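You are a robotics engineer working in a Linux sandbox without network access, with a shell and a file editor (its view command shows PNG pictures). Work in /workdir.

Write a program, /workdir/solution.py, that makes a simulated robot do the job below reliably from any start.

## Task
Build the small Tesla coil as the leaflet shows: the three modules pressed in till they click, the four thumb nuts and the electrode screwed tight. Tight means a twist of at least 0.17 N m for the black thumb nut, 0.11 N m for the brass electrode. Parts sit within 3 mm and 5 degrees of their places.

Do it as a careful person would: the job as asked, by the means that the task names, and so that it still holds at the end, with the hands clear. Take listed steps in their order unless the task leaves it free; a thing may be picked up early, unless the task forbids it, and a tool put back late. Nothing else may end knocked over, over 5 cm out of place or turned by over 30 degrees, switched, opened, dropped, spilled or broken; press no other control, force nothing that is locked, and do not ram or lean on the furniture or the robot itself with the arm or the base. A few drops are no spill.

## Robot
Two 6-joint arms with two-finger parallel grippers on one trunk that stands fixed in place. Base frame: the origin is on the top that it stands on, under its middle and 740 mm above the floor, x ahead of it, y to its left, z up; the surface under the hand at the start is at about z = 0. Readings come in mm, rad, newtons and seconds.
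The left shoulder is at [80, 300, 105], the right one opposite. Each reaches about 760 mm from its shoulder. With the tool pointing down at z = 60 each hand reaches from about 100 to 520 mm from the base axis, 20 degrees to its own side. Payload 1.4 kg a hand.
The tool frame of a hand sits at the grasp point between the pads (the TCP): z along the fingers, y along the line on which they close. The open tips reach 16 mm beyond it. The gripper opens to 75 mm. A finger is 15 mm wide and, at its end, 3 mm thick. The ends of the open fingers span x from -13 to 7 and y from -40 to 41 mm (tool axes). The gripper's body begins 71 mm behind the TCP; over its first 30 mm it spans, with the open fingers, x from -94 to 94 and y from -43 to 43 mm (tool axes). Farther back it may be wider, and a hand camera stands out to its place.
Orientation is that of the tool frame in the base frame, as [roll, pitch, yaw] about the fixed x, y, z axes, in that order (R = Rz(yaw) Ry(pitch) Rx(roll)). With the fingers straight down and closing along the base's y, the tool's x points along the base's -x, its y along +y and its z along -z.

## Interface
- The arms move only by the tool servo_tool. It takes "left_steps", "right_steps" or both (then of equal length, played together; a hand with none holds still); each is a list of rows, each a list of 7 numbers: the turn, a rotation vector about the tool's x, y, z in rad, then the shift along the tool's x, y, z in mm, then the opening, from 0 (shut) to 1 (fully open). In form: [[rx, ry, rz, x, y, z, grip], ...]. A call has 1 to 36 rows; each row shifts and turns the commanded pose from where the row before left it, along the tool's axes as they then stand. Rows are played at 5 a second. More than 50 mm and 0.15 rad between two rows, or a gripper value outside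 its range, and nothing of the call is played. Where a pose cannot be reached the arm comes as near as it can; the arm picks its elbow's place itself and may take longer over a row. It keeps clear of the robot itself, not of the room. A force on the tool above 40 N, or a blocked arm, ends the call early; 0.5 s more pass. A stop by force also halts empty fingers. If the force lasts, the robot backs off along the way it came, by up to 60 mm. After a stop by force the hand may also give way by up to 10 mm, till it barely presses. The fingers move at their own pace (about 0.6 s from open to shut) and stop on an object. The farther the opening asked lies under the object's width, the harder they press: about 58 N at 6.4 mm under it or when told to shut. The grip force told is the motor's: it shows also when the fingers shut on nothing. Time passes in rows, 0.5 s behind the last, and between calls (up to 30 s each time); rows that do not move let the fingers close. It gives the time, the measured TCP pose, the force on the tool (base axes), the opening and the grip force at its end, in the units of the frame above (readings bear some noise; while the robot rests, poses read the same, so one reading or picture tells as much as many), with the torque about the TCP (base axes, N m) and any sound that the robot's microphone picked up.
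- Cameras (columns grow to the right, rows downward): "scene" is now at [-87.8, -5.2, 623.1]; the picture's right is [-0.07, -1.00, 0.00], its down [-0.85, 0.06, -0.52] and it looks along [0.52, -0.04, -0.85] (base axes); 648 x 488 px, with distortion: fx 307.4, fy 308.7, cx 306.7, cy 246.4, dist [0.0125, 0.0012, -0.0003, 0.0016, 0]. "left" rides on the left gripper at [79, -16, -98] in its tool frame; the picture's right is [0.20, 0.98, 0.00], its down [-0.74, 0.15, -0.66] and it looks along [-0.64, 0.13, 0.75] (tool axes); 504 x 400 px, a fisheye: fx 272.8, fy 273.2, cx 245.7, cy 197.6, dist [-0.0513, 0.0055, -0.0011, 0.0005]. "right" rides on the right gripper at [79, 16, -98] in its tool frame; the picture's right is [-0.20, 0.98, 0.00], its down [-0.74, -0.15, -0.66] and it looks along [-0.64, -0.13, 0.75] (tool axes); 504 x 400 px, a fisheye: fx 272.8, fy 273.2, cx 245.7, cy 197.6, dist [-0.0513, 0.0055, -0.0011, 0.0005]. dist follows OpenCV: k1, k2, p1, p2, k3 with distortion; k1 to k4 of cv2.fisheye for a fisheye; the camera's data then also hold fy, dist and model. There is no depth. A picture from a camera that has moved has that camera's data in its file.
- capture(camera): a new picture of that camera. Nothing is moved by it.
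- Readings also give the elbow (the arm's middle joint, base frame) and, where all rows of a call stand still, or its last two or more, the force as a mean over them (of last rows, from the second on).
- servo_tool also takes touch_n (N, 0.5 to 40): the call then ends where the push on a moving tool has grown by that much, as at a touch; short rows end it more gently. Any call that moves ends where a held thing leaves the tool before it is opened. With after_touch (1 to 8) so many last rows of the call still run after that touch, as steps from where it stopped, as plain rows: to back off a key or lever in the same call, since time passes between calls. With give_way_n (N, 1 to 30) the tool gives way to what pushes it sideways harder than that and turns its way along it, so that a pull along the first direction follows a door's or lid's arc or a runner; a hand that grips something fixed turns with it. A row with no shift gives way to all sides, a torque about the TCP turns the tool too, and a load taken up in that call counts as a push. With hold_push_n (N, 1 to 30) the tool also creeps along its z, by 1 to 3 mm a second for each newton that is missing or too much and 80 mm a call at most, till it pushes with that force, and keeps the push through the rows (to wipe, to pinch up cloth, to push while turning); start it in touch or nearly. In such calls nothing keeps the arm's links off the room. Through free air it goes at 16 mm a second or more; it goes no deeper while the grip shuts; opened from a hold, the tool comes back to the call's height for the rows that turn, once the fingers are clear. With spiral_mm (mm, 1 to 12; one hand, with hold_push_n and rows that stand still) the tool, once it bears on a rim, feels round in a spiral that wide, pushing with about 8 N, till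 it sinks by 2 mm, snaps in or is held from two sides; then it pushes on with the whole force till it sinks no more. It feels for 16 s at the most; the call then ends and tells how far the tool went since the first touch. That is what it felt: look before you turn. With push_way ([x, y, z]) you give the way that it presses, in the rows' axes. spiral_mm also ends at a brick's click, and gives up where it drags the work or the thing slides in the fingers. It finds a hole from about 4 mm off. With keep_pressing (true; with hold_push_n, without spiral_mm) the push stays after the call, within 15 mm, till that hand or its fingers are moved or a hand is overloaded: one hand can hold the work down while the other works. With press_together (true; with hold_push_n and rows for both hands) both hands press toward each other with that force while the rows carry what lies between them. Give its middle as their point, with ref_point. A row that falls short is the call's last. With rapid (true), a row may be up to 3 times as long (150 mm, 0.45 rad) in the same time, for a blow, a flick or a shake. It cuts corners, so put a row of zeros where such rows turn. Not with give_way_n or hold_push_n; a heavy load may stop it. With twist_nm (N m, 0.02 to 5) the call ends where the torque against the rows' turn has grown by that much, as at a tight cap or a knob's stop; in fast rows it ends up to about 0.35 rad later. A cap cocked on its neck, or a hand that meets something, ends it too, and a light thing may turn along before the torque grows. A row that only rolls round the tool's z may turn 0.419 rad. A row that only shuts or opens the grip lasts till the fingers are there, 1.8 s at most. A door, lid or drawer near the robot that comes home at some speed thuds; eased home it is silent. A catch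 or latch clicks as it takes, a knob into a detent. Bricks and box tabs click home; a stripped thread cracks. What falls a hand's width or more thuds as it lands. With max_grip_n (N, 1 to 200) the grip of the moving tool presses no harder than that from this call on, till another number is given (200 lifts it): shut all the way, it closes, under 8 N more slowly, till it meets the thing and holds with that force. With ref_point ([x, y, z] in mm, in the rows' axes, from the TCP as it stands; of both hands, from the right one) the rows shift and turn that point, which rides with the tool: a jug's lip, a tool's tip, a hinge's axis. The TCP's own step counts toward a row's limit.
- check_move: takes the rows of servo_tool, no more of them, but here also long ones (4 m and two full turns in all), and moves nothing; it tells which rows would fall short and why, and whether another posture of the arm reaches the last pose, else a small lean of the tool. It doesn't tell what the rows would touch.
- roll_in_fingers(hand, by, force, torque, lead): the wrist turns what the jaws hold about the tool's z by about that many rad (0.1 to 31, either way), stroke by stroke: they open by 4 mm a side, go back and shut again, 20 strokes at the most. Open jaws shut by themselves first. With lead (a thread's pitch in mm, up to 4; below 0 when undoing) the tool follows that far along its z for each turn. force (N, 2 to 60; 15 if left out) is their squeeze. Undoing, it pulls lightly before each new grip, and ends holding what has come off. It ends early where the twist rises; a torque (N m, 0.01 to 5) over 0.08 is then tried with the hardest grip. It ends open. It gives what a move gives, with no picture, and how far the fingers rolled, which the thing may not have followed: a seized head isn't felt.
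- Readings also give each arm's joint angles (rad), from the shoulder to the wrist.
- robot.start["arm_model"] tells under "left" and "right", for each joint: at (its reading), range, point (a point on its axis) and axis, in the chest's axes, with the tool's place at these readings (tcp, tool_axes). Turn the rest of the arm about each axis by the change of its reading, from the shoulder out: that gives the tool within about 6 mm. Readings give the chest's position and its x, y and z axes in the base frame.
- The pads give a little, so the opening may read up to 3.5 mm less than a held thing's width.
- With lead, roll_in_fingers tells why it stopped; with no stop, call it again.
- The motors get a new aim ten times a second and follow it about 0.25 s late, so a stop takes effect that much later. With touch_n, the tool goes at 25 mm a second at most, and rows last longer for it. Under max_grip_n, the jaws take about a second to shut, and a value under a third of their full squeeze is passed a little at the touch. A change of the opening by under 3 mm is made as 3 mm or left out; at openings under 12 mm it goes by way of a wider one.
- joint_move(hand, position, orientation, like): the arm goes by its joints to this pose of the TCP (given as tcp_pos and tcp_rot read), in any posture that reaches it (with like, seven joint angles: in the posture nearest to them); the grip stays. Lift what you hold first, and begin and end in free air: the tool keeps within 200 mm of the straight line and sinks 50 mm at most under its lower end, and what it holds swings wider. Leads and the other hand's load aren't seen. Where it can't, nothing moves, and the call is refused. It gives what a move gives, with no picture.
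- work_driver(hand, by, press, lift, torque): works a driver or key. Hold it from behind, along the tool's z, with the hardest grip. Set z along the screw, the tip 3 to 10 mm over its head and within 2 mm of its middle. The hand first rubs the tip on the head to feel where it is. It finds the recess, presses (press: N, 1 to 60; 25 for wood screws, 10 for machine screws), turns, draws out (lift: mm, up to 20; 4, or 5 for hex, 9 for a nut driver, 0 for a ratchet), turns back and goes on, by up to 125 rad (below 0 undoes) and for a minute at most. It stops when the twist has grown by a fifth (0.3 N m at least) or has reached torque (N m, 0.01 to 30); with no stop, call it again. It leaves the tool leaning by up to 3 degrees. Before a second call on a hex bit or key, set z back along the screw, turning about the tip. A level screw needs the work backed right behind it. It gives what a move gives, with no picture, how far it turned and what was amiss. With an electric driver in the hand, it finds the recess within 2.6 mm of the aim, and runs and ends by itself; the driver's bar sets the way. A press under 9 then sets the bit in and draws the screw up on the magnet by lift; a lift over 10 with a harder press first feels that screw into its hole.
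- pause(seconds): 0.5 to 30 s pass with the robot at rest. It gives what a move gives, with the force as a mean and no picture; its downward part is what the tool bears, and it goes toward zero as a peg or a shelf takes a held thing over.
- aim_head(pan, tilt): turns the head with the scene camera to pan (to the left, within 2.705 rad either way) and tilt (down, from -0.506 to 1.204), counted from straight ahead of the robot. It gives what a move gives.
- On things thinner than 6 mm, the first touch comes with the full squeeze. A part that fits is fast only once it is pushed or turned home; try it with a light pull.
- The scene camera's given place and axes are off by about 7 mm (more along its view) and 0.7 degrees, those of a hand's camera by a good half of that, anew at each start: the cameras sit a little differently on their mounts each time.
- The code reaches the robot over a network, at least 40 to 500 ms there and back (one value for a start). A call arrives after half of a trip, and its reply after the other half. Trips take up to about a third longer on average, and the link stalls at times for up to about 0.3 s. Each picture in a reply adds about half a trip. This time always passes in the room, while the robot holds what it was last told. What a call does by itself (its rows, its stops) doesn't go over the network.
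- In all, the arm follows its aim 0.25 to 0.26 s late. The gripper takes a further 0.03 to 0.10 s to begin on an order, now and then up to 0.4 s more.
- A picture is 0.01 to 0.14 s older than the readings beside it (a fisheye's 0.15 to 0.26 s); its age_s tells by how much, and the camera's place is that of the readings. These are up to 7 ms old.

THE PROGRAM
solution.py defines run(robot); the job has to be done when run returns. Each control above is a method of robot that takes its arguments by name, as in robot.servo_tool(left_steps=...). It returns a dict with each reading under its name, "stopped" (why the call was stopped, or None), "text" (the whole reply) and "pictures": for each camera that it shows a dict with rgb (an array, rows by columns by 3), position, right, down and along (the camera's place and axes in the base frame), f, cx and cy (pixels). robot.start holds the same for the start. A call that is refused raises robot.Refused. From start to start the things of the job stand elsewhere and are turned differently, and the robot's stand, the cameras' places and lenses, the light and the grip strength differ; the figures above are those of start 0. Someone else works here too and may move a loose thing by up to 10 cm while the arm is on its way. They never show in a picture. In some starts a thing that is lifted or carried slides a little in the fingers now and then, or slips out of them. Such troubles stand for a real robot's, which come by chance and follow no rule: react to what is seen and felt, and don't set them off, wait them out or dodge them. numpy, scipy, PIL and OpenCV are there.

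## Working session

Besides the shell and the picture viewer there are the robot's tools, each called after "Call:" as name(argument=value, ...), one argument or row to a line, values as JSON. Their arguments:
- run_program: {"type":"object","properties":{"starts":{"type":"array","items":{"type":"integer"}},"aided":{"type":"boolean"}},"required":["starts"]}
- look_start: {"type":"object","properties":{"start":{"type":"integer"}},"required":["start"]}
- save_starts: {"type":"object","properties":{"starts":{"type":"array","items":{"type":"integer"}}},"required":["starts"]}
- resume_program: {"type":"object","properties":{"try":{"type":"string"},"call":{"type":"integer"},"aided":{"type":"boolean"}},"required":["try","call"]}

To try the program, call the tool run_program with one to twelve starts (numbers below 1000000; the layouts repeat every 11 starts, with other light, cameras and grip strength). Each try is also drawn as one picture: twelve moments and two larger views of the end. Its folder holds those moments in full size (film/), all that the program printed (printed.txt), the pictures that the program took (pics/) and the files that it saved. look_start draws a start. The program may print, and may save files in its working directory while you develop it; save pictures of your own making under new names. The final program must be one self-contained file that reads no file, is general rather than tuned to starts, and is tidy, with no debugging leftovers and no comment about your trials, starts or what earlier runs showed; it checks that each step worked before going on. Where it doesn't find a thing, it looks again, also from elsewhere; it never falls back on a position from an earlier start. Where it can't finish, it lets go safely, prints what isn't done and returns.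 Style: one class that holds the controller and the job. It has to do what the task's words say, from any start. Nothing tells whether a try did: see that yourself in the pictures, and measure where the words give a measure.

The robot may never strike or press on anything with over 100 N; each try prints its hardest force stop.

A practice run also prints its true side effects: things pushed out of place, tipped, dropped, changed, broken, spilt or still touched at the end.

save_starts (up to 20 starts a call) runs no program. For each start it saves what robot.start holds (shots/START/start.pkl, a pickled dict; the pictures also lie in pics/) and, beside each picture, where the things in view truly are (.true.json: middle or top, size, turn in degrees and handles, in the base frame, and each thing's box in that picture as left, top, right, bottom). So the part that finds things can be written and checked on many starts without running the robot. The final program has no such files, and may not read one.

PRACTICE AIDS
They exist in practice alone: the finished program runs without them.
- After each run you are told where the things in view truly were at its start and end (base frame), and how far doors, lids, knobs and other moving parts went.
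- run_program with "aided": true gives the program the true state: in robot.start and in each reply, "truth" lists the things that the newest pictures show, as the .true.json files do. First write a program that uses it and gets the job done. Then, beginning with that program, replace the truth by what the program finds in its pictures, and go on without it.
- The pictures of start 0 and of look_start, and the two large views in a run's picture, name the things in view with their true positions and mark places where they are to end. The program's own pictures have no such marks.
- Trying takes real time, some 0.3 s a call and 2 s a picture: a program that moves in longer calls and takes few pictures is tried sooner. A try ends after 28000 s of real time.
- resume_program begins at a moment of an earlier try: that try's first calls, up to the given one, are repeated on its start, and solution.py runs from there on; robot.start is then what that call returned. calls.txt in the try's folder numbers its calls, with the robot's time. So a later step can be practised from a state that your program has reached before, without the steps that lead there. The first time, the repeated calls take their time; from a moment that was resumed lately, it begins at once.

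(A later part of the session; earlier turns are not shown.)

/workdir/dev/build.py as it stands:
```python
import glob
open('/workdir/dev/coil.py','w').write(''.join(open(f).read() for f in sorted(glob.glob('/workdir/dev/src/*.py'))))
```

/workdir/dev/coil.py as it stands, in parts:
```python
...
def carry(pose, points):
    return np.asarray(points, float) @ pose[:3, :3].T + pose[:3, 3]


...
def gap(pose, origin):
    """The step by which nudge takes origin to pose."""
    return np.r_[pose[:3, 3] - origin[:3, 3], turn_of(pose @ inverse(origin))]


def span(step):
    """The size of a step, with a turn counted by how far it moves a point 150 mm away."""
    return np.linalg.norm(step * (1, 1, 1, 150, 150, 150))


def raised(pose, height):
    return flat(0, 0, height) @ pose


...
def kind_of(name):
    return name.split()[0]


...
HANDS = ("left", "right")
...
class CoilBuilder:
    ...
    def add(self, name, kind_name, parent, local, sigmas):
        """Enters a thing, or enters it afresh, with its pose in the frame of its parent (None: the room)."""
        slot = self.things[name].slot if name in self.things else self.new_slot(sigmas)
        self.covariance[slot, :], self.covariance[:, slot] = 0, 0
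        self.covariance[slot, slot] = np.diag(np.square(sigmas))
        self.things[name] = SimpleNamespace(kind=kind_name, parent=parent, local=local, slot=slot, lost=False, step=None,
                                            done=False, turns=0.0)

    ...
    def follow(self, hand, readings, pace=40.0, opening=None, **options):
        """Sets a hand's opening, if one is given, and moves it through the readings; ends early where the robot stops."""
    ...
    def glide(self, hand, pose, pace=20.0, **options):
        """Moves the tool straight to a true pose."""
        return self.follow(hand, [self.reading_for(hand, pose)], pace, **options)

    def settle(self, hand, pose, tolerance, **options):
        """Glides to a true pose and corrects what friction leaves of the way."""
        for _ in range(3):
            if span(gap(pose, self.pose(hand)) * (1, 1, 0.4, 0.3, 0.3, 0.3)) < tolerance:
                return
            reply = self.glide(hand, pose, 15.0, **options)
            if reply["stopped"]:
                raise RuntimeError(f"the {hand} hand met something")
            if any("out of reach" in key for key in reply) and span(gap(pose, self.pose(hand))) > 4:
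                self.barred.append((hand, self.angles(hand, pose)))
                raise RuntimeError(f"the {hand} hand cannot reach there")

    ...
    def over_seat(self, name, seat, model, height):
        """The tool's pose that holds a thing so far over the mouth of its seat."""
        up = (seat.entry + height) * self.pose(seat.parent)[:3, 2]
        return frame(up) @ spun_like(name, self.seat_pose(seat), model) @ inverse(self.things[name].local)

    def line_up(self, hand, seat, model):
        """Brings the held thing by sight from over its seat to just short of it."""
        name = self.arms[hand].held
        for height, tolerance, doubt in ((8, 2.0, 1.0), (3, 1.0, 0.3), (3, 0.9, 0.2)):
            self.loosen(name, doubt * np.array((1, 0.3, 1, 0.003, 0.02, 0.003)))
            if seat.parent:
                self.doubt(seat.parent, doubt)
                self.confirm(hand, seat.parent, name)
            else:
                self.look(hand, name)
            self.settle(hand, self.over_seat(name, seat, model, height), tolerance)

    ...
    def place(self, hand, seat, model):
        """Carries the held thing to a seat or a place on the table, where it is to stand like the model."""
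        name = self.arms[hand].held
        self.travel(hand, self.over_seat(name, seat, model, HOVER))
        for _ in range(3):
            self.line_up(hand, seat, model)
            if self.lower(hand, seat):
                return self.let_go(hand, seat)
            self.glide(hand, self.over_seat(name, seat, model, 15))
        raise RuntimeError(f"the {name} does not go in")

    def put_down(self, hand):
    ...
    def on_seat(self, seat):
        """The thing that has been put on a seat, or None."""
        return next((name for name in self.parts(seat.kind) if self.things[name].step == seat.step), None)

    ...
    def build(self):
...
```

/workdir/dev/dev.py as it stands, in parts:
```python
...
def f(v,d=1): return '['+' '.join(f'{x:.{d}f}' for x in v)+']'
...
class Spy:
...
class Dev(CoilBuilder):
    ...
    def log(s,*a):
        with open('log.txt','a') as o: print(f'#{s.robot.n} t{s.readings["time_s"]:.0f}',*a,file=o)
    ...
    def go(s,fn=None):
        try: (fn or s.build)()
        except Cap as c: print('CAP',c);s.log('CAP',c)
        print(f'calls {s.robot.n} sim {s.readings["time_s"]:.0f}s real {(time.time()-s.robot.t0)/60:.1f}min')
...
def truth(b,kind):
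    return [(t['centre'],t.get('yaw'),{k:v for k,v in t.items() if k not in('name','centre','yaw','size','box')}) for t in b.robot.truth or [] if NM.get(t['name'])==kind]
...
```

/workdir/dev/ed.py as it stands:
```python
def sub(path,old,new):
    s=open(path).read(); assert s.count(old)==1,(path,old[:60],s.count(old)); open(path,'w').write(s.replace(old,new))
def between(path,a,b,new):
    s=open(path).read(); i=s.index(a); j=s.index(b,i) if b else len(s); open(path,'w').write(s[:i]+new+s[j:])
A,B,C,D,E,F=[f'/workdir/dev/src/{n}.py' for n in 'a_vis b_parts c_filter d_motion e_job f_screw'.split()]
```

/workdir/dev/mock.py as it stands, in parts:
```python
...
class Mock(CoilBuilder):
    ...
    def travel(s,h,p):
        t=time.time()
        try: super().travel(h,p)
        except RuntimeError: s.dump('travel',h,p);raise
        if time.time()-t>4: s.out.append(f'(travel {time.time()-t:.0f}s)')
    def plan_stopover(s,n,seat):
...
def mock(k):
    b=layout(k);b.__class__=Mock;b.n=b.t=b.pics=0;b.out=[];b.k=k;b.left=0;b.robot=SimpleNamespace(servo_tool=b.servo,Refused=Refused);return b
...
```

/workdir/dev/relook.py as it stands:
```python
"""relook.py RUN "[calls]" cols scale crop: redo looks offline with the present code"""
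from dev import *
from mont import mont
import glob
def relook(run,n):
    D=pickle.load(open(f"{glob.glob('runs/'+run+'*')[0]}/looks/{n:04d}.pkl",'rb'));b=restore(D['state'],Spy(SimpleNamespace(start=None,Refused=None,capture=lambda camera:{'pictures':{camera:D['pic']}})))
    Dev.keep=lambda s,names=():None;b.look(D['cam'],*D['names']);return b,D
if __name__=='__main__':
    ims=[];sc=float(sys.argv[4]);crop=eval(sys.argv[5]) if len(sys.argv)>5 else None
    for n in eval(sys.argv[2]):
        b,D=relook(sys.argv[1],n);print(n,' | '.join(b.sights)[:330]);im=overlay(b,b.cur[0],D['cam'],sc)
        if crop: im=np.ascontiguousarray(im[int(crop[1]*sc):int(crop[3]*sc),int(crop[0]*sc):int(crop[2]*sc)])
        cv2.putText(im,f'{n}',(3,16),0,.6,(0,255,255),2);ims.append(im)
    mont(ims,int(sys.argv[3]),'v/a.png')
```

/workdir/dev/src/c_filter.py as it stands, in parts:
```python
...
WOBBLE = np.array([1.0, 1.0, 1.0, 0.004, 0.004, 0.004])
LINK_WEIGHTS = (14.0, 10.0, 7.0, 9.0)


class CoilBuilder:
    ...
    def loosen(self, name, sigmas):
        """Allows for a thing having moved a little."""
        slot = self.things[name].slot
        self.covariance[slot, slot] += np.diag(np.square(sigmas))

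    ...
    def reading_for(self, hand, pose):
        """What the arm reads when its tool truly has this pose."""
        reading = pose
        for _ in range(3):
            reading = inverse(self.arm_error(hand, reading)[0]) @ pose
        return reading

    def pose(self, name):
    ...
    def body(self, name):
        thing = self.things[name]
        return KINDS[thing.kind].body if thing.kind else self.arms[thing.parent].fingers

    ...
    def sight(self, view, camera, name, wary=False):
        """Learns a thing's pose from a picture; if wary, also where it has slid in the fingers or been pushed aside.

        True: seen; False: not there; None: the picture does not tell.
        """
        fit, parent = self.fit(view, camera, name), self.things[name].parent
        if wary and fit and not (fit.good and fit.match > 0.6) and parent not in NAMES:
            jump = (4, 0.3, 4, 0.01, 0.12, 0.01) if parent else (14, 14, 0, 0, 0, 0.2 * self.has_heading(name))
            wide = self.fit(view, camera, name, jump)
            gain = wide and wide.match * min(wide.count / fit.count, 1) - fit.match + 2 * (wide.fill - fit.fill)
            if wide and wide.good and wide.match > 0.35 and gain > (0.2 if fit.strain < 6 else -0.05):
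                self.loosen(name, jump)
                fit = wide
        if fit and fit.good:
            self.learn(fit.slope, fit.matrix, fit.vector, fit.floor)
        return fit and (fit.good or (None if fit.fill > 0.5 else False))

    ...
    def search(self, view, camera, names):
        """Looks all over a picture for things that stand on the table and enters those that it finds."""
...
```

```bash
cd /workdir; cat > dev/tdrift.py <<'E'
import re,sys,glob,numpy as np
num=lambda s:np.array([float(x) for x in s.split()])
for p in sorted(sum([glob.glob(f'runs/{a}*/log.txt') for a in sys.argv[1:]],[])):
    L=open(p).read().splitlines();S=[l for l in L if ' servo ' in l or 'LOWER' in l]
    out=[]
    for i,l in enumerate(S):
        if "'hold_push_n': 3}" in l and 'hold_push' not in S[i-1]:
            d=num(re.search(r" d \[(.*?)\]",l).group(1));prev=[num(re.search(r" d \[(.*?)\]",x).group(1)) for x in S[i-2:i] if ' d [' in x]
            j=next(k for k in range(i,len(S)) if 'LOWER' in S[k]);sp=any('spiral' in x for x in S[i:j])
            print(p[9:16],S[j].split()[3][:5].ljust(5),'prev',*[str(np.round(x,1)).ljust(18) for x in prev],'-> drift %.1f dz %.1f'%(np.hypot(*d[:2]),d[2]),'SPIRAL' if sp else '')
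E
python3 dev/tdrift.py 030
```

```text
start12 drive prev [ -2.1  -1.7 -14.3] [ 1.   1.4 -4.5]   -> drift 0.9 dz -5.5 SPIRAL
start12 tank  prev [  0.6  -1.9 -15.9] [-0.4 -0.3 -4.8]   -> drift 0.6 dz -6.1 SPIRAL
start12 bridg prev [-0.1  0.1  0. ]   [0.4 0.7 0.7]      -> drift 0.3 dz -4.1 SPIRAL
start12 insul prev [  0.   -1.7 -14.9] [ 1.2 -0.9 -7.5]   -> drift 1.3 dz -28.4 SPIRAL
start12 insul prev [ -3.2  -2.8 -12.8] [ 1.1  0.8 -5.3]   -> drift 1.3 dz -26.4 SPIRAL
start12 insul prev [ -1.4  -2.3 -15. ] [ 2.1  1.9 -4.9]   -> drift 1.2 dz -13.5 SPIRAL
start12 insul prev [ 0.1 -2.3  2.5]   [-0.6  0.6 -1.1]   -> drift 1.8 dz -35.6 SPIRAL
start12 deck  prev [-1.   0.2 -4.5]   [ 0.9 -0.7  0.3]   -> drift 1.0 dz -9.8 
start12 nut   prev [ -2.8  -3.4 -17.3] [ 1.2 -0.8 -6.2]   -> drift 0.5 dz -4.2 SPIRAL
start12 nut   prev [ 2.4 -0.5  2.2]   [-0.6  0.3 -4.4]   -> drift 0.6 dz -6.0 
start12 nut   prev [ -3.4  -0.3 -16.2] [ 0.   0.2 -4.4]   -> drift 0.4 dz -5.8 SPIRAL
start12 nut   prev [  0.2   2.2 -15.9] [ 1.7 -0.1 -2.7]   -> drift 0.1 dz -9.0 
start12 prima prev [-0.5  1.7 -0.7]   [ 0.9  0.3 -5.9]   -> drift 0.7 dz -12.5 
start12 secon prev [ 2.7 -1.2 -3.3]   [-1.2  1.8 -0.9]   -> drift 1.3 dz -17.0 
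start12 colla prev [  2.    4.6 -17.2] [ 0.3 -0.1 -5. ]   -> drift 0.9 dz -17.1 
start12 toroi prev [2.2 0.6 0.5]      [ 0.2 -0.2 -3.4]   -> drift 2.0 dz -15.1 
start12 elect prev [ -0.9  -0.7 -14.4] [ 1.9  1.2 -5.6]   -> drift 0.8 dz -8.0 
start17 drive prev [ -1.8  -1.9 -13.6] [ 0.2  0.6 -6. ]   -> drift 1.0 dz -6.1 SPIRAL
start17 tank  prev [ 1.8  0.2 -5.1]   [-1.1 -1.1 -1.1]   -> drift 0.5 dz -4.7 SPIRAL
start17 bridg prev [-0.2 -1.4 -1.7]   [0.3 0.5 0.2]      -> drift 1.0 dz -3.8 SPIRAL
start17 insul prev [-0.5  1.1 -4.6]   [-0.4  2.  -0.3]   -> drift 0.7 dz -31.8 SPIRAL
start17 insul prev [0.  0.7 0.3]      [0.6 1.  0. ]      -> drift 1.4 dz -32.1 SPIRAL
start17 insul prev [ 1.5 -0.8 -4.2]   [ 0.5 -0.6 -2.1]   -> drift 1.1 dz -21.5 SPIRAL
start17 insul prev [-0.5  1.4 -0.9]   [-0.2 -0.8 -0.3]   -> drift 0.9 dz -18.3 SPIRAL
start17 deck  prev [  1.6   0.4 -12.9] [ 0.2  0.4 -5. ]   -> drift 0.5 dz -9.2 
start17 nut   prev [  0.7   0.2 -17.3] [-0.4 -0.5 -6.7]   -> drift 0.5 dz -7.4 
start17 nut   prev [-3.2  0.2 -7.7]   [1.2 1.1 1.2]      -> drift 0.7 dz -3.5 
start17 nut   prev [-1.1  1.5 -1. ]   [ 0.1 -0.4 -0.7]   -> drift 1.0 dz -5.3 
start17 nut   prev [  2.7   1.1 -14.4] [ 1.9 -0.4 -2.7]   -> drift 0.9 dz -2.3 SPIRAL
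start17 prima prev [  3.2   2.  -14. ] [-1.2  1.1 -5.5]   -> drift 0.9 dz -12.4 
start17 secon prev [1.9 1.8 0.6]      [ 0.3 -1.2 -4.6]   -> drift 0.9 dz -17.6 
start17 colla prev [ 2.6  0.1 -3.8]   [-0.6 -0.5 -0.1]   -> drift 3.2 dz -4.7 SPIRAL
start17 toroi prev [ 1.9 -0.6 -2.9]   [-1.7 -0.4 -1.8]   -> drift 0.4 dz -12.0 
start17 elect prev [  0.2   0.9 -14.1] [ 2.2  0.4 -4.6]   -> drift 1.0 dz -10.1 
start20 drive prev [ -4.5  -3.6 -15.4] [-2.1  1.5 -4.1]   -> drift 0.6 dz -5.4 SPIRAL
start20 tank  prev [-1.4  0.1 -6.1]   [-0.1  0.6  1.2]   -> drift 2.0 dz -6.9 SPIRAL
start20 tank  prev [ 0.8 -2.4  2. ]   [-0.2  1.2 -1.1]   -> drift 0.4 dz -8.9 SPIRAL
start20 tank  prev [-0.4 -1.2 -1. ]   [0.3 1.2 0.4]      -> drift 0.3 dz -7.8 SPIRAL
start20 bridg prev [  1.8  -1.6 -16.1] [-0.1 -0.8 -5.4]   -> drift 1.2 dz -5.2 SPIRAL
start20 insul prev [ -0.8  -0.9 -17.4] [ 1.1  0.6 -2.9]   -> drift 2.3 dz -34.4 SPIRAL
start20 insul prev [  0.4  -1.  -16.6] [ 0.7 -0.3 -6.6]   -> drift 1.9 dz -30.3 SPIRAL
start20 insul prev [ -2.7   2.2 -15.9] [ 0.2 -1.3 -4.4]   -> drift 2.7 dz -31.1 SPIRAL
start20 insul prev [-0.6  1.2 -1.2]   [ 0.1 -0.5  0.4]   -> drift 1.1 dz -25.1 SPIRAL
start20 deck  prev [  0.4  -1.6 -13.2] [ 0.9 -3.4 -2.8]   -> drift 0.3 dz -12.3 
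start20 nut   prev [  0.1  -5.2 -18.2] [-0.4  0.3 -6.7]   -> drift 0.8 dz -2.4 SPIRAL
start20 nut   prev [ -3.8   2.9 -13.8] [ 0.5 -1.  -4.8]   -> drift 0.6 dz -6.0 
start20 nut   prev [ -3.    3.6 -15. ] [ 0.1 -0.7 -2.8]   -> drift 0.2 dz -9.3 
start20 nut   prev [ 1.4 -1.7 -1.4]   [ 0.6 -1.5 -3. ]   -> drift 0.5 dz -6.3 
start20 prima prev [ -0.2  -1.8 -12.5] [ 1.5 -0.7 -7. ]   -> drift 0.4 dz -16.3 
start20 secon prev [ 1.5 -0.5 -2.3]   [1.2 0.9 1.3]      -> drift 0.9 dz -19.5 
start20 colla prev [-0.9  0.  -4.9]   [ 1.6 -0.3 -0.7]   -> drift 2.3 dz -3.3 
start20 colla prev [-1.  -4.2 -3.9]   [ 0.1  1.5 -0.2]   -> drift 2.6 dz -19.1 
start20 toroi prev [-1.2  1.   0.5]   [ 0.8 -0.4  0.1]   -> drift 5.1 dz -15.7 
start20 elect prev [ 1.9  2.4 -3.3]   [-0.5 -1.1  0. ]   -> drift 0.3 dz -8.9 
start22 drive prev [ -2.4   2.2 -12.8] [-1.3 -1.1 -6.3]   -> drift 0.9 dz -7.1 SPIRAL
start22 tank  prev [ 0.8 -0.6 -2.4]   [ 1.2  0.5 -2.9]   -> drift 0.3 dz -5.6 SPIRAL
start22 bridg prev [ 0.6  1.9 -6.6]   [-0.3 -0.5  0. ]   -> drift 1.3 dz -6.2 SPIRAL
start22 insul prev [-1.7  0.4 -2.5]   [ 1.  -0.6  1.5]   -> drift 2.4 dz -33.5 SPIRAL
start22 insul prev [ -1.9  -0.6 -13.6] [ 0.2 -1.9 -6.7]   -> drift 1.6 dz -29.8 SPIRAL
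start22 insul prev [ -1.5   1.4 -16.3] [ 1.8 -1.3 -1.7]   -> drift 1.8 dz -35.0 SPIRAL
start22 insul prev [ -0.3  -1.  -12.8] [ 0.3  0.9 -7.3]   -> drift 1.4 dz -26.9 SPIRAL
start22 deck  prev [0.3 1.8 1.3]      [ 0.1 -1.4 -1.7]   -> drift 0.5 dz -11.4 
start22 nut   prev [  0.3  -0.2 -16.5] [ 0.7 -0.2 -4.6]   -> drift 0.6 dz -11.3 
start22 nut   prev [  1.3   0.3 -16.3] [ 0.4  0.1 -5.4]   -> drift 0.1 dz -7.7 
start22 nut   prev [0.1 0.5 0.9]      [ 1.2 -1.8  3.2]   -> drift 0.6 dz -6.1 SPIRAL
start22 nut   prev [-0.7  0.2 -0.4]   [-1.1  0.6 -0.9]   -> drift 0.6 dz -4.9 
start22 prima prev [  1.4   1.  -12.6] [-0.6 -1.9 -5.8]   -> drift 0.2 dz -17.3 SPIRAL
start22 secon prev [ 0.8  2.3 -1.8]   [-0.9 -0.2  0.2]   -> drift 0.9 dz -20.2 
start22 colla prev [ -1.   -0.6 -15.1] [ 0.1  0.2 -3.3]   -> drift 1.0 dz -20.4 
start22 toroi prev [-0.7  1.8 -2.5]   [ 0.8  1.7 -0.5]   -> drift 1.3 dz -14.4 
start22 elect prev [ 1.5  3.  -1.7]   [ 0.  -1.3 -2.4]   -> drift 0.9 dz -9.4 
```

```bash
cd /workdir; python3 - <<'E'
import sys; sys.path.insert(0,'dev')
from ed import *
sub(D,'''    def settle(self, hand, pose, tolerance, **options):
        """Glides to a true pose and corrects what friction leaves of the way."""
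        for _ in range(3):
            if span(gap(pose, self.pose(hand)) * (1, 1, 0.4, 0.3, 0.3, 0.3)) < tolerance:
                return
            reply = self.glide(hand, pose, 15.0, **options)
''','''    def settle(self, hand, pose, tolerance, run_up=(), **options):
        """Glides to a true pose, by way of some heights over it, and corrects what friction leaves of the way."""
        for _ in range(3):
            if span(gap(pose, self.pose(hand)) * (1, 1, 0.4, 0.3, 0.3, 0.3)) < tolerance:
                return
            reply = self.follow(hand, [self.reading_for(hand, raised(pose, height)) for height in (*run_up, 0)], 15.0, **options)
''')
sub(E,'''        """Brings the held thing by sight from over its seat to just short of it."""
''','''        """Brings the held thing by sight from over its seat to just short of it.

        Each move ends downward, so that the joints' friction does not take the hand aside when it goes on down.
        """
''')
sub(E,"self.settle(hand, self.over_seat(name, seat, model, height), tolerance)","self.settle(hand, self.over_seat(name, seat, model, height), tolerance, run_up=(7, 6, 3))")
sub(E,"""            self.glide(hand, self.over_seat(name, seat, model, 15))
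""","""            self.glide(hand, self.over_seat(name, seat, model, 15))
            self.loosen(name, SLIDE / 2)
""")
sub(C,"jump = (4, 0.3, 4, 0.01, 0.12, 0.01) if parent else","jump = SLIDE if parent else")
sub(C,"LINK_WEIGHTS = (14.0, 10.0, 7.0, 9.0)\n","LINK_WEIGHTS = (14.0, 10.0, 7.0, 9.0)\nSLIDE = np.array([4.0, 0.3, 4.0, 0.01, 0.12, 0.01])  # how far a thing may slide and tilt between the pads\n")
E
python3 dev/build.py
cat > dev/dropper.py <<'E'
"""Harness: lets chosen things fall on their way (by opening the fingers) and leaves the rest to the program."""
from dev import *
import re
class Dropper(Dev):
    def setup(s,drops,skip,seed,screwing=False):
        s.drops,s.skip,s.seed,s.fails,s.gone,s.screwing,s.most_setbacks=set(drops),set(skip),seed,{},set(),screwing,99
    def to_do(s): return [x for x in super().to_do() if x.step not in s.skip]
    def missing(s): return [n for n in super().missing() if n not in s.gone]
    def screw(s,seat):
        if s.screwing: return super().screw(seat)
        s.things[s.on_seat(seat)].done=True
    def report(s,t):
        super().report(t)
        if t.startswith('Setback') and s.to_do() and sys._getframe(1).f_locals.get('action')==s.advance:
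            k=s.to_do()[0].step;s.fails[k]=s.fails.get(k,0)+1
            if s.fails[k]>=4:
                s.skip.add(k);s.gone|=set(s.missing());s.log('GIVE UP',k);print('GIVE UP',k)
                if k in(3,4,5,6,7,13): s.skip|={7,8,9,10,11,12,13,14,15,16} if k<8 else {14,15,16}
    def command(s,control,**a):
        for h in HANDS:
            rows=a.get(h+'_steps');n=s.arms[h].held;todo=s.to_do()
            if rows and n and todo and todo[0].step in s.drops and sys._getframe(2).f_code.co_name=='travel' and len(rows)>4:
                s.drops.remove(todo[0].step);k=int(np.clip(np.random.default_rng([s.seed,todo[0].step]).integers(4,12),2,len(rows)-3))
                rows=[list(r) for r in rows[:k+2]]+[[0.]*6+[0.]]
                for r in rows[k:k+2]: r[6]=min(1,(s.readings[h+'_width']+12)/75)
                rows.insert(k+2,[0.]*6+[rows[k][6]]);a[h+'_steps']=rows;s.log('DROP',n,'row',k)
        return super().command(control,**a)
    def recognise(s,name,shots,spot):
        t=time.time();super().recognise(name,shots,spot)
        s.log('RECOG',name,f(spot,0),'lost' if s.things[name].lost else (f(carry(s.pose(name),s.body(name).middle),0),'z',f(s.pose(name)[:3,2],2)),f'{time.time()-t:.0f}s','TRUE',[(t[0],t[2].get('tilt')) for t in truth(s,kind_of(name))])
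def start_number(): return int(re.search(r'start(\d+)',os.getcwd()).group(1))
E
cat > solution.py <<'E'
import sys; sys.path.insert(0,'/workdir/dev')
from dropper import *
def run(robot):
    k=start_number();b=Dropper(Spy(robot));b.robot.__dict__.update(calls=800,minutes=58)
    early=([0,1,2,3,5,6,7],range(8,17));late=([8,9,12,13,14,15,16],[0,1,2,10,11])
    b.setup(*{13:early,19:early,15:late,18:late}[k],k)
    b.go()
E
cat > /tmp/t.py <<'E'
import sys; sys.path.insert(0,'/workdir/dev')
from mock import *
b=mock(3);b.to_do=lambda o=b.to_do:[s for s in o() if s.step<4]
with suppress(Cap): b.build()
print(b.n,b.out)
import dropper
E
python3 /tmp/t.py
```

```text
89 ['driR', 'tanR', 'briR', '(travel 6s)', 'insR', '\n   The coil is built.']
```

Call:
run_program(
  starts=[13,19,15,18],
  aided=true,
)

```text
start 13: the program ran to its end; ended at 726 s after 338 calls; force stops 27, the hardest at 51 N; side effects: coil bridge is still touched; picture: runs/031_start13/film.png
truly, at the start (base frame, mm): coil base middle [299.0, -69.0, 41.0], turned -103.0 degrees; white insulator middle [215.0, 145.0, 34.0], turned -84.0 degrees; white insulator middle [264.0, 150.0, 34.0], turned -84.0 degrees; white insulator middle [314.0, 155.0, 34.0], turned -84.0 degrees; white insulator middle [364.0, 160.0, 34.0], turned -84.0 degrees; brown deck plate middle [221.0, -293.0, 16.0], turned -85.0 degrees; red primary coil middle [297.0, -443.0, 17.0], turned -106.0 degrees; slim secondary coil middle [464.0, -183.0, 72.0], turned -60.0 degrees; small toroid middle [417.0, -325.0, 14.0], turned -68.0 degrees; finned bridge module middle [136.0, 82.0, 17.0], turned -104.0 degrees; yellow tank capacitor middle [216.0, 80.0, 17.0], turned -69.0 degrees; blue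 driver module middle [346.0, 85.0, 13.0], turned -94.0 degrees; black thumb nut middle [392.0, 279.0, 7.0], turned 172.0 degrees; black thumb nut middle [371.0, 214.0, 7.0], turned 168.0 degrees; black thumb nut middle [153.0, 200.0, 7.0], turned 150.0 degrees; black thumb nut middle [277.0, 219.0, 7.0], turned -177.0 degrees
truly, at the end (base frame, mm): coil base middle [299.0, -69.0, 41.0], turned -103.0 degrees; white insulator middle [215.0, 145.0, 34.0], turned -84.0 degrees; white insulator middle [264.0, 150.0, 34.0], turned -84.0 degrees; white insulator middle [314.0, 155.0, 34.0], turned -84.0 degrees; white insulator middle [364.0, 160.0, 34.0], turned -84.0 degrees; brown deck plate middle [221.0, -293.0, 16.0], turned -85.0 degrees; red primary coil middle [297.0, -443.0, 17.0], turned -106.0 degrees; slim secondary coil middle [464.0, -183.0, 72.0], turned -60.0 degrees; brass collar middle [158.0, -424.0, 6.0], turned -98.0 degrees; small toroid middle [417.0, -325.0, 14.0], turned -68.0 degrees; finned bridge module middle [255.0, 329.0, 55.0], turned -179.0 degrees; yellow tank capacitor middle [173.0, 34.0, 17.0], turned -159.0 degrees; blue driver module middle [353.0, 123.0, 19.0], turned 124.0 degrees; black thumb nut middle [392.0, 279.0, 7.0], turned 172.0 degrees; black thumb nut middle [371.0, 214.0, 7.0], turned 168.0 degrees; black thumb nut middle [153.0, 200.0, 7.0], turned 150.0 degrees
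#34 Setback: the driver slipped out of the fingers.
#47 Setback: the fingers missed the driver.
#55 Setback: no hand can take a driver to its place.
#57 Setback: no hand can take a driver to its place.
GIVE UP 0
#70 Setback: the tank slipped out of the fingers.
#84 Setback: the tank is not where it was.
#99 Setback: the tank is not where it was.
#113 Setback: the tank is not where it was.
GIVE UP 1
#124 Setback: the fingers missed the bridge.
#142 Setback: the bridge slipped out of the fingers.
#164 Setback: the left hand met something.
#170 Setback: the left hand met something.
GIVE UP 2
#176 Setback: the left hand met something.
#182 Setback: the left hand met something.
#188 Setback: the left hand met something.
#194 Setback: the left hand met something.
GIVE UP 3
#200 Setback: the left hand met something.
#206 Setback: the left hand met something.
#212 Setback: the left hand met something.
#218 Setback: the left hand met something.
GIVE UP 4
#224 Setback: the left hand met something.
#230 Setback: the left hand met something.
#236 Setback: the left hand met something.
#244 Setback: the left hand met something.
GIVE UP 5
#250 Setback: the left hand met something.
#258 Setback: the left hand met something.
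#264 Setback: the left hand met something.
#270 Setback: the left hand met something.
GIVE UP 6
#276 Setback: the left hand met something.
#284 Setback: the left hand met something.
#292 Setback: the left hand met something.
#300 Setback: the left hand met something.
#308 Setback: the left hand met something.
#314 Setback: the left hand met something.
#320 Setback: the left hand met something.
#329 Setback: the left hand met something.
#337 Setback: the left hand met something.
#338 The coil is built.
calls 338 sim 726s real 24.0min

start 19: the program ran to its end; ended at 885 s after 343 calls; force stops 0; side effects: none; picture: runs/031_start19/film.png
truly, at the start (base frame, mm): coil base middle [242.0, -162.0, 41.0], turned -96.0 degrees; white insulator middle [253.0, 74.0, 34.0], turned -99.0 degrees; white insulator middle [302.0, 66.0, 34.0], turned -99.0 degrees; white insulator middle [352.0, 59.0, 34.0], turned -99.0 degrees; white insulator middle [401.0, 51.0, 34.0], turned -99.0 degrees; brown deck plate middle [202.0, -373.0, 16.0], turned -86.0 degrees; red primary coil middle [334.0, -463.0, 17.0], turned -103.0 degrees; slim secondary coil middle [400.0, -222.0, 72.0], turned -104.0 degrees; brass collar middle [125.0, -499.0, 6.0], turned -123.0 degrees; small toroid middle [482.0, -421.0, 14.0], turned -60.0 degrees; finned bridge module middle [127.0, -101.0, 17.0], turned -90.0 degrees; yellow tank capacitor middle [165.0, -17.0, 17.0], turned -87.0 degrees; blue driver module middle [273.0, -18.0, 13.0], turned -81.0 degrees; black thumb nut middle [291.0, 191.0, 7.0], turned -161.0 degrees; black thumb nut middle [321.0, 137.0, 7.0], turned 170.0 degrees; black thumb nut middle [174.0, 50.0, 7.0], turned 164.0 degrees
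truly, at the end (base frame, mm): coil base middle [242.0, -162.0, 41.0], turned -96.0 degrees; white insulator middle [176.0, -230.0, 38.0], turned -168.0 degrees; white insulator middle [309.0, -95.0, 38.0], turned -96.0 degrees; white insulator middle [293.0, -241.0, 38.0], turned 130.0 degrees; white insulator middle [191.0, -84.0, 38.0], turned -179.0 degrees; brown deck plate middle [280.0, -388.0, 37.0], turned -90.0 degrees; slim secondary coil middle [400.0, -222.0, 72.0], turned -104.0 degrees; brass collar middle [125.0, -499.0, 6.0], turned -123.0 degrees; small toroid middle [482.0, -421.0, 14.0], turned -60.0 degrees; finned bridge module middle [261.0, -132.0, 35.0], turned -96.0 degrees; yellow tank capacitor middle [255.0, -198.0, 35.0], turned -96.0 degrees; blue driver module middle [199.0, -9.0, 10.0], turned -16.0 degrees; black thumb nut middle [291.0, 191.0, 7.0], turned -161.0 degrees; black thumb nut middle [321.0, 137.0, 7.0], turned 170.0 degrees; black thumb nut middle [180.0, 54.0, 7.0], turned 160.0 degrees; black thumb nut middle [96.0, 148.0, 7.0], turned 153.0 degrees
#21 Setback: the driver slipped out of the fingers.
#32 Setback: the fingers missed the driver.
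#40 Setback: no hand can take a driver to its place.
#42 Setback: no hand can take a driver to its place.
GIVE UP 0
#54 Setback: the tank slipped out of the fingers.
#116 Setback: the bridge slipped out of the fingers.
#155 Setback: the insulator 3 slipped out of the fingers.
#218 Setback: the insulator 1 slipped out of the fingers.
#260 Setback: the insulator 4 slipped out of the fingers.
#324 Setback: the deck slipped out of the fingers.
#331 Setback: the right hand met something.
#336 Setback: the right hand met something.
#341 Setback: the right hand met something.
GIVE UP 7
#343 The coil is built.
calls 343 sim 885s real 30.1min

start 15: the program ran to its end; ended at 589 s after 264 calls; force stops 0; side effects: none; picture: runs/031_start15/film.png
truly, at the start (base frame, mm): coil base middle [278.0, -162.0, 41.0], turned -83.0 degrees; white insulator middle [179.0, 67.0, 34.0], turned -85.0 degrees; white insulator middle [229.0, 71.0, 34.0], turned -85.0 degrees; white insulator middle [279.0, 75.0, 34.0], turned -85.0 degrees; white insulator middle [329.0, 80.0, 34.0], turned -85.0 degrees; brown deck plate middle [222.0, -375.0, 16.0], turned -84.0 degrees; red primary coil middle [289.0, -544.0, 17.0], turned -122.0 degrees; slim secondary coil middle [408.0, -209.0, 72.0], turned -97.0 degrees; brass collar middle [213.0, -517.0, 6.0], turned -88.0 degrees; small toroid middle [474.0, -383.0, 14.0], turned -114.0 degrees; finned bridge module middle [139.0, -45.0, 17.0], turned -67.0 degrees; yellow tank capacitor middle [262.0, 6.0, 17.0], turned -85.0 degrees; blue driver module middle [401.0, -129.0, 13.0], turned -54.0 degrees; black thumb nut middle [402.0, 77.0, 7.0], turned -151.0 degrees; black thumb nut middle [251.0, 176.0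, 7.0], turned -178.0 degrees; black thumb nut middle [358.0, 158.0, 7.0], turned 165.0 degrees
truly, at the end (base frame, mm): coil base middle [278.0, -162.0, 41.0], turned -83.0 degrees; white insulator middle [229.0, -244.0, 38.0], turned -137.0 degrees; white insulator middle [210.0, -96.0, 38.0], turned -103.0 degrees; white insulator middle [345.0, -228.0, 38.0], turned -112.0 degrees; brown deck plate middle [277.0, -162.0, 78.0], turned -83.0 degrees; red primary coil middle [276.0, -161.0, 84.0], turned -19.0 degrees; slim secondary coil middle [439.0, -149.0, 19.0], turned 176.0 degrees; brass collar middle [213.0, -517.0, 6.0], turned -88.0 degrees; small toroid middle [474.0, -383.0, 14.0], turned -114.0 degrees; finned bridge module middle [139.0, -45.0, 17.0], turned -67.0 degrees; yellow tank capacitor middle [262.0, 6.0, 17.0], turned -85.0 degrees; blue driver module middle [403.0, -75.0, 13.0], turned -33.0 degrees; black thumb nut middle [346.0, -228.0, 79.0], turned -127.0 degrees; black thumb nut middle [251.0, 176.0, 7.0], turned -178.0 degrees; black thumb nut middle [327.0, -81.0, 79.0], turned 139.0 degrees; black thumb nut middle [87.0, 90.0, 7.0], turned -176.0 degrees
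#135 Setback: the nut 4 slipped out of the fingers.
#174 Setback: the nut 2 slipped out of the fingers.
#211 Setback: the primary slipped out of the fingers.
#250 Setback: the secondary slipped out of the fingers.
#258 Setback: no hand can take a secondary to its place.
#260 Setback: no hand can take a secondary to its place.
#262 Setback: no hand can take a secondary to its place.
GIVE UP 13
#264 The coil is built.
calls 264 sim 589s real 20.6min

start 18: the program ran to its end; ended at 1705 s after 637 calls; force stops 2, the hardest at 42 N; side effects: none; picture: runs/031_start18/film.png
truly, at the start (base frame, mm): coil base middle [267.0, 125.0, 41.0], turned -100.0 degrees; white insulator middle [232.0, 368.0, 34.0], turned -91.0 degrees; white insulator middle [282.0, 367.0, 34.0], turned -91.0 degrees; white insulator middle [332.0, 366.0, 34.0], turned -91.0 degrees; brown deck plate middle [201.0, -96.0, 16.0], turned -83.0 degrees; red primary coil middle [395.0, -256.0, 17.0], turned -91.0 degrees; slim secondary coil middle [461.0, 73.0, 72.0], turned -93.0 degrees; brass collar middle [290.0, -224.0, 6.0], turned -111.0 degrees; small toroid middle [431.0, -71.0, 14.0], turned -119.0 degrees; finned bridge module middle [145.0, 245.0, 17.0], turned -93.0 degrees; yellow tank capacitor middle [222.0, 304.0, 17.0], turned -108.0 degrees; blue driver module middle [405.0, 142.0, 13.0], turned -93.0 degrees; black thumb nut middle [401.0, 417.0, 7.0], turned 150.0 degrees; black thumb nut middle [340.0, 439.0, 7.0], turned 159.0 degrees; black thumb nut middle [258.0, 438.0, 7.0], turned -151.0 degrees; black thumb nut middle [177.0, 429.0, 7.0], turned -153.0 degrees
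truly, at the end (base frame, mm): coil base middle [267.0, 125.0, 41.0], turned -100.0 degrees; white insulator middle [195.0, 62.0, 38.0], turned 144.0 degrees; white insulator middle [221.0, 208.0, 38.0], turned -133.0 degrees; brown deck plate middle [267.0, 125.0, 78.0], turned -100.0 degrees; red primary coil middle [622.0, -365.0, 17.0], turned -119.0 degrees; slim secondary coil middle [266.0, 125.0, 145.0], turned 77.0 degrees; brass collar middle [267.0, 125.0, 199.0], turned -81.0 degrees; small toroid middle [416.0, 37.0, 14.0], turned -110.0 degrees; finned bridge module middle [145.0, 245.0, 17.0], turned -93.0 degrees; yellow tank capacitor middle [222.0, 304.0, 17.0], turned -108.0 degrees; blue driver module middle [405.0, 141.0, 13.0], turned -93.0 degrees; black thumb nut middle [338.0, 188.0, 79.0], turned 76.0 degrees; black thumb nut middle [312.0, 42.0, 79.0], turned 83.0 degrees; black thumb nut middle [342.0, 309.0, 7.0], turned 173.0 degrees; black thumb nut middle [177.0, 429.0, 7.0], turned -153.0 degrees; brass electrode middle [266.0, 125.0, 232.0], turned 153.0 degrees
#135 Setback: the nut 3 slipped out of the fingers.
#208 Setback: the right hand did not get through.
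#210 Setback: the right hand did not get through.
#214 Setback: the right hand did not get through.
#226 Setback: the right hand did not get through.
#228 Setback: the right hand did not get through.
#230 Setback: the right hand did not get through.
#261 Setback: the nut 2 slipped out of the fingers.
#300 Setback: the primary slipped out of the fingers.
#334 Setback: the right hand did not get through.
#342 Setback: the right hand did not get through.
#344 Setback: the primary is not to be seen.
#378 Setback: the right hand did not get through.
#386 Setback: the right hand did not get through.
#388 Setback: the primary is not to be seen.
#422 Setback: the right hand did not get through.
#430 Setback: the right hand did not get through.
#432 Setback: the primary is not to be seen.
GIVE UP 12
#445 Setback: the secondary slipped out of the fingers.
#513 Setback: the collar slipped out of the fingers.
#554 Setback: the fingers missed the toroid.
#563 Setback: the toroid has been moved.
#577 Setback: the fingers missed the toroid.
#592 Setback: the toroid slipped out of the fingers.
GIVE UP 15
#606 Setback: the electrode slipped out of the fingers.
#637 The coil is built.
calls 637 sim 1705s real 49.6min
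```

```bash
cd /workdir; cat > dev/rg.sh <<'E'
#!/bin/bash
# rg.sh RUN from to [width] [exclude]
awk -v a=$2 -v b=$3 '{n=substr($1,2)+0; if(n>=a&&n<=b) print}' /workdir/runs/$1/log.txt | grep -v "${5:-zzzz}" | sed "s/; the commanded pose.*//; s/'stopped': 'stopped in//" | cut -c1-${4:-250}
E
bash dev/rg.sh 031_start13 34 58 240
```

```text
#34 t92 servo l 9  d [-64.2 -127.5 25.8][-0.5 0.4 -8.5] miss [0.1 -1.6 3.7] F [-2 3 -1] M [0.01 -0.01 -0.03] w 0.0 g 42.8 
#34 t92 Setback: the driver slipped out of the fingers.
#35 t93 servo l 3  d [-1.0 2.0 25.4][-0.1 -0.0 -0.1] miss [-1.2 2.2 0.4] F [-3 5 -3] M [-0.01 -0.01 0.02] w 13.9 g 0.0 
#36 t100 servo l 32  d [-5.8 348.1 311.8][-65.0 -53.9 86.0] miss [-1.3 0.6 1.0] F [0 -1 2] M [0.00 0.04 0.04] w 13.9 g 0.1 
#37 t100 LOOK scene : 
#37 t100 SEARCH missing [] found [('driver', '[263 -64 18]')]
#38 t100 LOOK scene : 
#38 t100 PLAN driver ('right', '1.4', 'lean', 0, 'w', 20, '[53 20 86 73 1 -23]', '[53 20 86 73 1 -23]') 0.4s
#39 t107 servo r 25  d [-11.8 238.8 -339.0][-51.7 63.5 62.7] miss [5.8 0.9 3.2] F [0 1 1] M [0.02 0.00 -0.05] w 42.0 g 0.1 
#40 t107 LOOK right driver : rig m0.75 f0.00 n149 s0.2 [-0.0 0.0 -0.0][-0.0 -0.0 -0.0] | dri m0.35 f0.77 n28 s1.1 [-2.2 -2.6 -1.2][-0.1 0.1 0.4] | bas!NO m0.56 f0.82 n790 s7.0 [0.6 5.5 1.5][0.5 0.3 0.1] | rac m0.38 f0.56 n54 s1.9 [-2.0 1.7 
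#41 t109 servo r 2 {'touch_n': 15} d [-10.1 -6.2 -19.6][0.0 0.8 1.2] miss [-1.9 -1.9 -1.9] F [3 4 1] M [-0.05 0.01 -0.04] w 42.0 g 0.1 
#42 t110 servo r 1 {'touch_n': 15} d [2.2 4.1 2.5][0.5 0.1 0.3] miss [0.3 2.2 0.6] F [-2 -3 -0] M [-0.02 -0.05 -0.03] w 42.0 g 0.0 
#43 t110 LOOK right driver : rig m0.61 f0.00 n132 s0.4 [0.0 -0.0 0.0][-0.0 0.0 0.0] | dri m0.43 f0.63 n52 s0.6 [-0.5 -0.4 -0.2][0.0 0.0 -0.3] | bas!NO m0.53 f0.86 n862 s7.8 [1.7 6.5 0.9][0.1 0.3 -0.1] | rac!NO m0.24 f0.60 n48 s0.9 [-0.0 0.2
#44 t112 servo r 2 {'touch_n': 15} d [-0.6 -2.8 -18.8][-0.2 0.0 -0.3] miss [0.1 -0.2 1.9] F [0 0 1] M [-0.02 0.05 0.02] w 42.0 g 0.2 
#45 t112 LOOK right driver : rig m0.58 f0.00 n130 s0.3 [-0.0 -0.0 -0.0][0.0 -0.0 -0.0] | dri m0.25 f0.42 n52 s0.3 [-0.1 -0.2 0.3][0.0 0.0 -0.2] | bas m0.53 f0.84 n819 s5.3 [2.3 5.3 0.7][-0.0 0.4 -0.3] | rac m0.29 f0.44 n25 s0.1 [-0.0 0.1 0.
#46 t114 servo r 1 {'touch_n': 15} d [2.4 4.7 -6.8][-0.4 0.3 -0.5] miss [0.2 -0.6 -1.1] F [1 1 1] M [-0.04 0.08 0.02] w 42.0 g 0.1 
#47 t115 servo r 1 {'max_grip_n': 200} d [-1.0 0.3 -0.6][-0.0 0.3 -0.3] miss [-1.0 0.3 -0.6] F [-2 -3 -0] M [0.31 -0.08 0.07] w 24.9 g 55.7 
#47 t115 Setback: the fingers missed the driver.
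#48 t116 servo r 3  d [1.7 -0.1 22.5][0.0 -0.0 -0.1] miss [1.7 0.1 -2.5] F [-1 -1 -1] M [0.01 -0.04 -0.04] w 38.9 g 0.1 
#49 t122 servo r 26  d [18.4 -247.1 362.2][51.9 -63.9 -63.5] miss [-1.6 -4.7 -0.5] F [0 0 -2] M [-0.05 0.02 -0.03] w 38.9 g 0.1 
#51 t130 servo l 27  d [90.0 -182.9 -340.5][57.2 58.9 -74.9] miss [4.4 -0.0 0.8] F [4 -3 2] M [-0.04 0.06 0.05] w 13.9 g 0.1 
#52 t130 LOOK left : lef m0.79 f0.00 n127 s0.3 [0.0 0.0 -0.0][0.0 -0.0 0.0] | rac m0.59 f0.92 n120 s1.4 [-0.1 0.9 1.1][0.1 0.1 -0.3] | bas m0.55 f0.85 n274 s2.4 [-0.7 1.2 -1.5][0.2 0.0 0.1] | ins4 m0.65 f0.95 n109 s0.7 [-0.2 -0.0 0.2][-0.0 
#53 t138 servo l 33  d [-9.1 0.2 4.3][4.6 5.7 178.6] miss [-0.8 0.8 1.3] F [-3 1 -1] M [0.03 -0.07 -0.01] w 13.9 g 0.0 
#54 t138 LOOK left : lef m0.76 f0.00 n124 s0.3 [0.0 -0.0 -0.0][0.0 0.0 0.0] | bas m0.47 f0.47 n81 s1.6 [2.8 1.0 -1.6][0.2 -0.3 0.2] | rac m0.59 f0.82 n133 s1.0 [-0.3 -0.2 -0.5][-0.1 -0.1 0.2] | ins4 m0.58 f0.84 n70 s1.1 [-0.0 -0.1 -0.3][0.1
#54 t138 RECOG driver [361 117 10] ('[354 121 16]', 'z', '[0.07 0.18 -0.98]') 15s TRUE [([353.0, 123.0, 19.0], 159)]
#54 t138 LOOK left : 
#54 t138 SEARCH missing [] found [('driver', '[353 118 31]')]
#55 t138 LOOK scene : 
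#55 t138 PLAN driver None 0.1s
#55 t138 PLAN driver None 0.1s
#55 t138 PLAN driver None 0.1s
#55 t138 PLAN driver None 0.1s
#55 t138 PLAN driver None 0.1s
#55 t138 PLAN driver None 0.1s
#55 t138 Setback: no hand can take a driver to its place.
#56 t164 servo l 3  d [0.7 1.3 23.8][0.1 0.2 0.2] miss [0.6 1.3 -1.2] F [-1 0 -2] M [-0.01 -0.04 -0.02] w 13.9 g 0.0 
#57 t164 LOOK scene : 
#57 t164 PLAN driver None 0.1s
#57 t164 PLAN driver None 0.1s
#57 t164 PLAN driver None 0.1s
#57 t164 PLAN driver None 0.1s
#57 t164 PLAN driver None 0.1s
#57 t164 PLAN driver None 0.1s
#57 t164 Setback: no hand can take a driver to its place.
#57 t164 GIVE UP 0
#58 t174 servo l 3  d [-0.7 0.7 24.9][0.0 0.1 -0.1] miss [-0.8 0.7 -0.1] F [1 -1 -2] M [-0.01 -0.05 -0.01] w 13.9 g 0.0 
```

```bash
cd /workdir; bash dev/rg.sh 031_start19 21 43 240; cat dev/multi.py
```

```text
#21 t58 servo r 9  d [-59.5 -128.8 28.6][-0.2 -0.0 -13.4] miss [-0.4 -0.8 0.7] F [-0 0 0] M [-0.02 0.00 0.04] w 0.0 g 40.1 
#21 t58 Setback: the driver slipped out of the fingers.
#22 t60 servo r 3  d [0.1 0.7 24.3][-0.1 0.0 0.2] miss [-0.1 0.4 -0.7] F [-0 0 -1] M [0.02 -0.02 0.02] w 14.0 g 0.0 
#23 t66 servo r 25  d [67.9 -153.8 300.3][53.2 -61.7 -73.0] miss [-1.2 -1.0 -0.9] F [1 2 -2] M [-0.01 0.03 -0.04] w 14.0 g 0.0 
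#24 t66 LOOK scene : 
#24 t66 SEARCH missing [] found [('driver', '[208 -160 18]')]
#25 t66 LOOK scene : 
#25 t66 PLAN driver ('right', '1.5', 'lean', 0, 'w', 20, '[49 -3 112 73 -2 -36]', '[49 -3 112 73 -2 -36]') 0.4s
#26 t73 servo r 26  d [-73.6 143.6 -327.9][-52.5 61.8 70.9] miss [3.1 2.5 3.1] F [1 -0 0] M [-0.02 -0.04 0.01] w 42.1 g 0.2 
#27 t73 LOOK right driver : rig m0.74 f0.00 n147 s0.5 [0.0 0.0 -0.0][-0.0 -0.0 0.0] | dri m0.31 f0.70 n65 s2.6 [-0.3 -8.6 -1.1][0.0 0.0 0.2] | bas m0.32 f0.77 n787 s1.8 [-0.1 0.0 0.1][0.0 0.5 -0.1] | sec m0.71 f0.94 n80 s1.3 [1.7 0.7 0.2][0
#28 t75 servo r 2 {'touch_n': 15} d [-4.4 -12.2 -18.4][-0.9 1.3 0.7] miss [-1.0 -1.1 -0.1] F [2 2 2] M [-0.02 0.01 0.00] w 42.1 g 0.1 
#29 t75 LOOK right driver : rig m0.61 f0.00 n141 s0.4 [0.0 0.0 -0.0][0.0 -0.0 0.0] | dri m0.49 f0.64 n54 s2.0 [2.0 -0.8 0.3][0.0 0.0 -0.0] | bas m0.31 f0.78 n805 s2.7 [0.7 0.2 0.5][-0.0 0.1 -0.4] | sec m0.67 f0.92 n71 s2.4 [1.1 -0.9 0.4][-0
#30 t77 servo r 2 {'touch_n': 15} d [3.7 0.8 -18.7][0.5 0.1 -0.7] miss [0.4 0.4 1.4] F [-1 1 1] M [-0.03 0.03 -0.03] w 42.1 g 0.2 
#31 t77 LOOK right driver : rig m0.54 f0.00 n132 s0.2 [0.0 0.0 -0.0][0.0 -0.0 -0.0] | dri m0.42 f0.48 n50 s1.2 [-0.7 0.4 0.1][0.0 -0.1 -0.1] | bas m0.31 f0.78 n818 s2.1 [0.4 0.2 0.4][0.0 0.1 0.0] | sec m0.71 f0.93 n59 s1.2 [0.5 -0.0 0.2][-0
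#32 t78 servo r 1 {'max_grip_n': 200} d [-0.5 0.1 -1.0][-0.1 0.1 0.3] miss [-0.5 0.1 -1.0] F [-0 -2 -0] M [-0.02 0.04 0.01] w 0.0 g 36.9 
#32 t78 Setback: the fingers missed the driver.
#33 t80 servo r 3  d [1.1 0.3 23.4][0.3 -0.2 -0.1] miss [1.0 0.0 -1.6] F [-1 -1 -2] M [0.04 -0.04 0.02] w 14.0 g 0.0 
#34 t86 servo r 26  d [74.0 -131.9 341.9][52.3 -61.6 -71.3] miss [-0.3 0.9 0.1] F [0 0 -2] M [-0.06 -0.03 0.03] w 14.0 g 0.1 
#36 t93 servo l 30  d [-80.9 -321.0 -342.1][-21.4 77.1 22.1] miss [0.8 -0.1 0.8] F [-0 2 0] M [-0.03 0.01 -0.03] w 74.9 g 0.0 
#37 t93 LOOK left : lef m0.77 f0.00 n134 s0.2 [-0.0 -0.0 -0.0][0.0 0.0 -0.0] | bas m0.61 f0.91 n472 s4.4 [-0.6 5.9 3.1][-0.4 0.7 0.7] | rac!NO m0.05 f0.85 n83 s0.3 [0.2 -0.0 0.1][0.0 -0.0 -0.0] | tan!NO m0.24 f0.61 n78 s1.5 [1.0 -0.3 0.0][0
#38 t99 servo l 26  d [-2.2 -0.1 -2.3][-0.8 -6.3 -178.1] miss [0.3 0.7 -2.1] F [-1 5 -0] M [-0.03 -0.01 0.03] w 74.9 g 0.1 
#39 t99 LOOK left : lef m0.65 f0.00 n128 s0.4 [-0.0 -0.0 0.0][0.0 0.0 -0.0] | rac m0.43 f0.84 n43 s3.2 [-1.0 -6.1 -0.9][-0.5 0.1 -0.1] | bas m0.51 f0.89 n447 s4.9 [-1.9 3.7 -1.0][-0.1 -0.2 0.2] | sec m0.60 f0.60 n15 s0.7 [0.2 -0.0 0.4][-0.0
#39 t99 RECOG driver [203 -12 10] ('[196 -14 10]', 'z', '[-0.29 -0.96 0.00]') 14s TRUE [([199.0, -9.0, 10.0], 90)]
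#39 t99 LOOK left : 
#39 t99 SEARCH missing [] found [('driver', '[200 0 10]')]
#40 t99 LOOK scene : tan!NO m0.14 f0.13 n37 s0.2 [-0.1 -0.1 0.0]
#40 t99 PLAN driver None 0.2s
#40 t99 PLAN driver None 0.2s
#40 t99 PLAN driver None 0.8s
#40 t99 PLAN driver None 0.5s
#40 t99 PLAN driver None 0.2s
#40 t99 PLAN driver None 0.2s
#40 t99 Setback: no hand can take a driver to its place.
#41 t127 servo l 3  d [0.3 0.3 23.3][0.2 -0.0 -0.1] miss [0.1 0.1 -1.7] F [1 -1 -2] M [-0.03 -0.03 -0.01] w 74.9 g 0.0 
#42 t127 LOOK scene : 
#42 t127 PLAN driver None 0.2s
#42 t127 PLAN driver None 0.2s
#42 t127 PLAN driver None 0.8s
#42 t127 PLAN driver None 0.5s
#42 t127 PLAN driver None 0.2s
#42 t127 PLAN driver None 0.2s
#42 t127 Setback: no hand can take a driver to its place.
#42 t127 GIVE UP 0
#43 t140 servo l 3  d [0.5 -0.1 26.5][-0.1 0.1 -0.1] miss [0.3 -0.3 1.5] F [-1 2 -1] M [0.02 0.01 0.03] w 74.9 g 0.1 
"""multi.py cols scale crop RUN:call[:r|:a] ... (r = redo with the present code, a = no overlay)"""
from relook import *
ims=[];sc=float(sys.argv[2]);crop=eval(sys.argv[3])
for a in sys.argv[4:]:
    run,n,*m=a.split(':');n=int(n)
    if m==['r']: b,D=relook(run,n);print(a,' | '.join(b.sights)[:250])
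    else: D=pickle.load(open(f"{glob.glob('runs/'+run+'*')[0]}/looks/{n:04d}.pkl",'rb'));b=restore(D['after'])
    im=overlay(b,make_view(D['pic']),D['cam'],sc,['none'] if m==['a'] else None)
    if crop: im=np.ascontiguousarray(im[int(crop[1]*sc):int(crop[3]*sc),int(crop[0]*sc):int(crop[2]*sc)])
    cv2.putText(im,a,(3,16),0,.6,(0,255,255),2);ims.append(im)
mont(ims,int(sys.argv[1]),'v/a.png')
```

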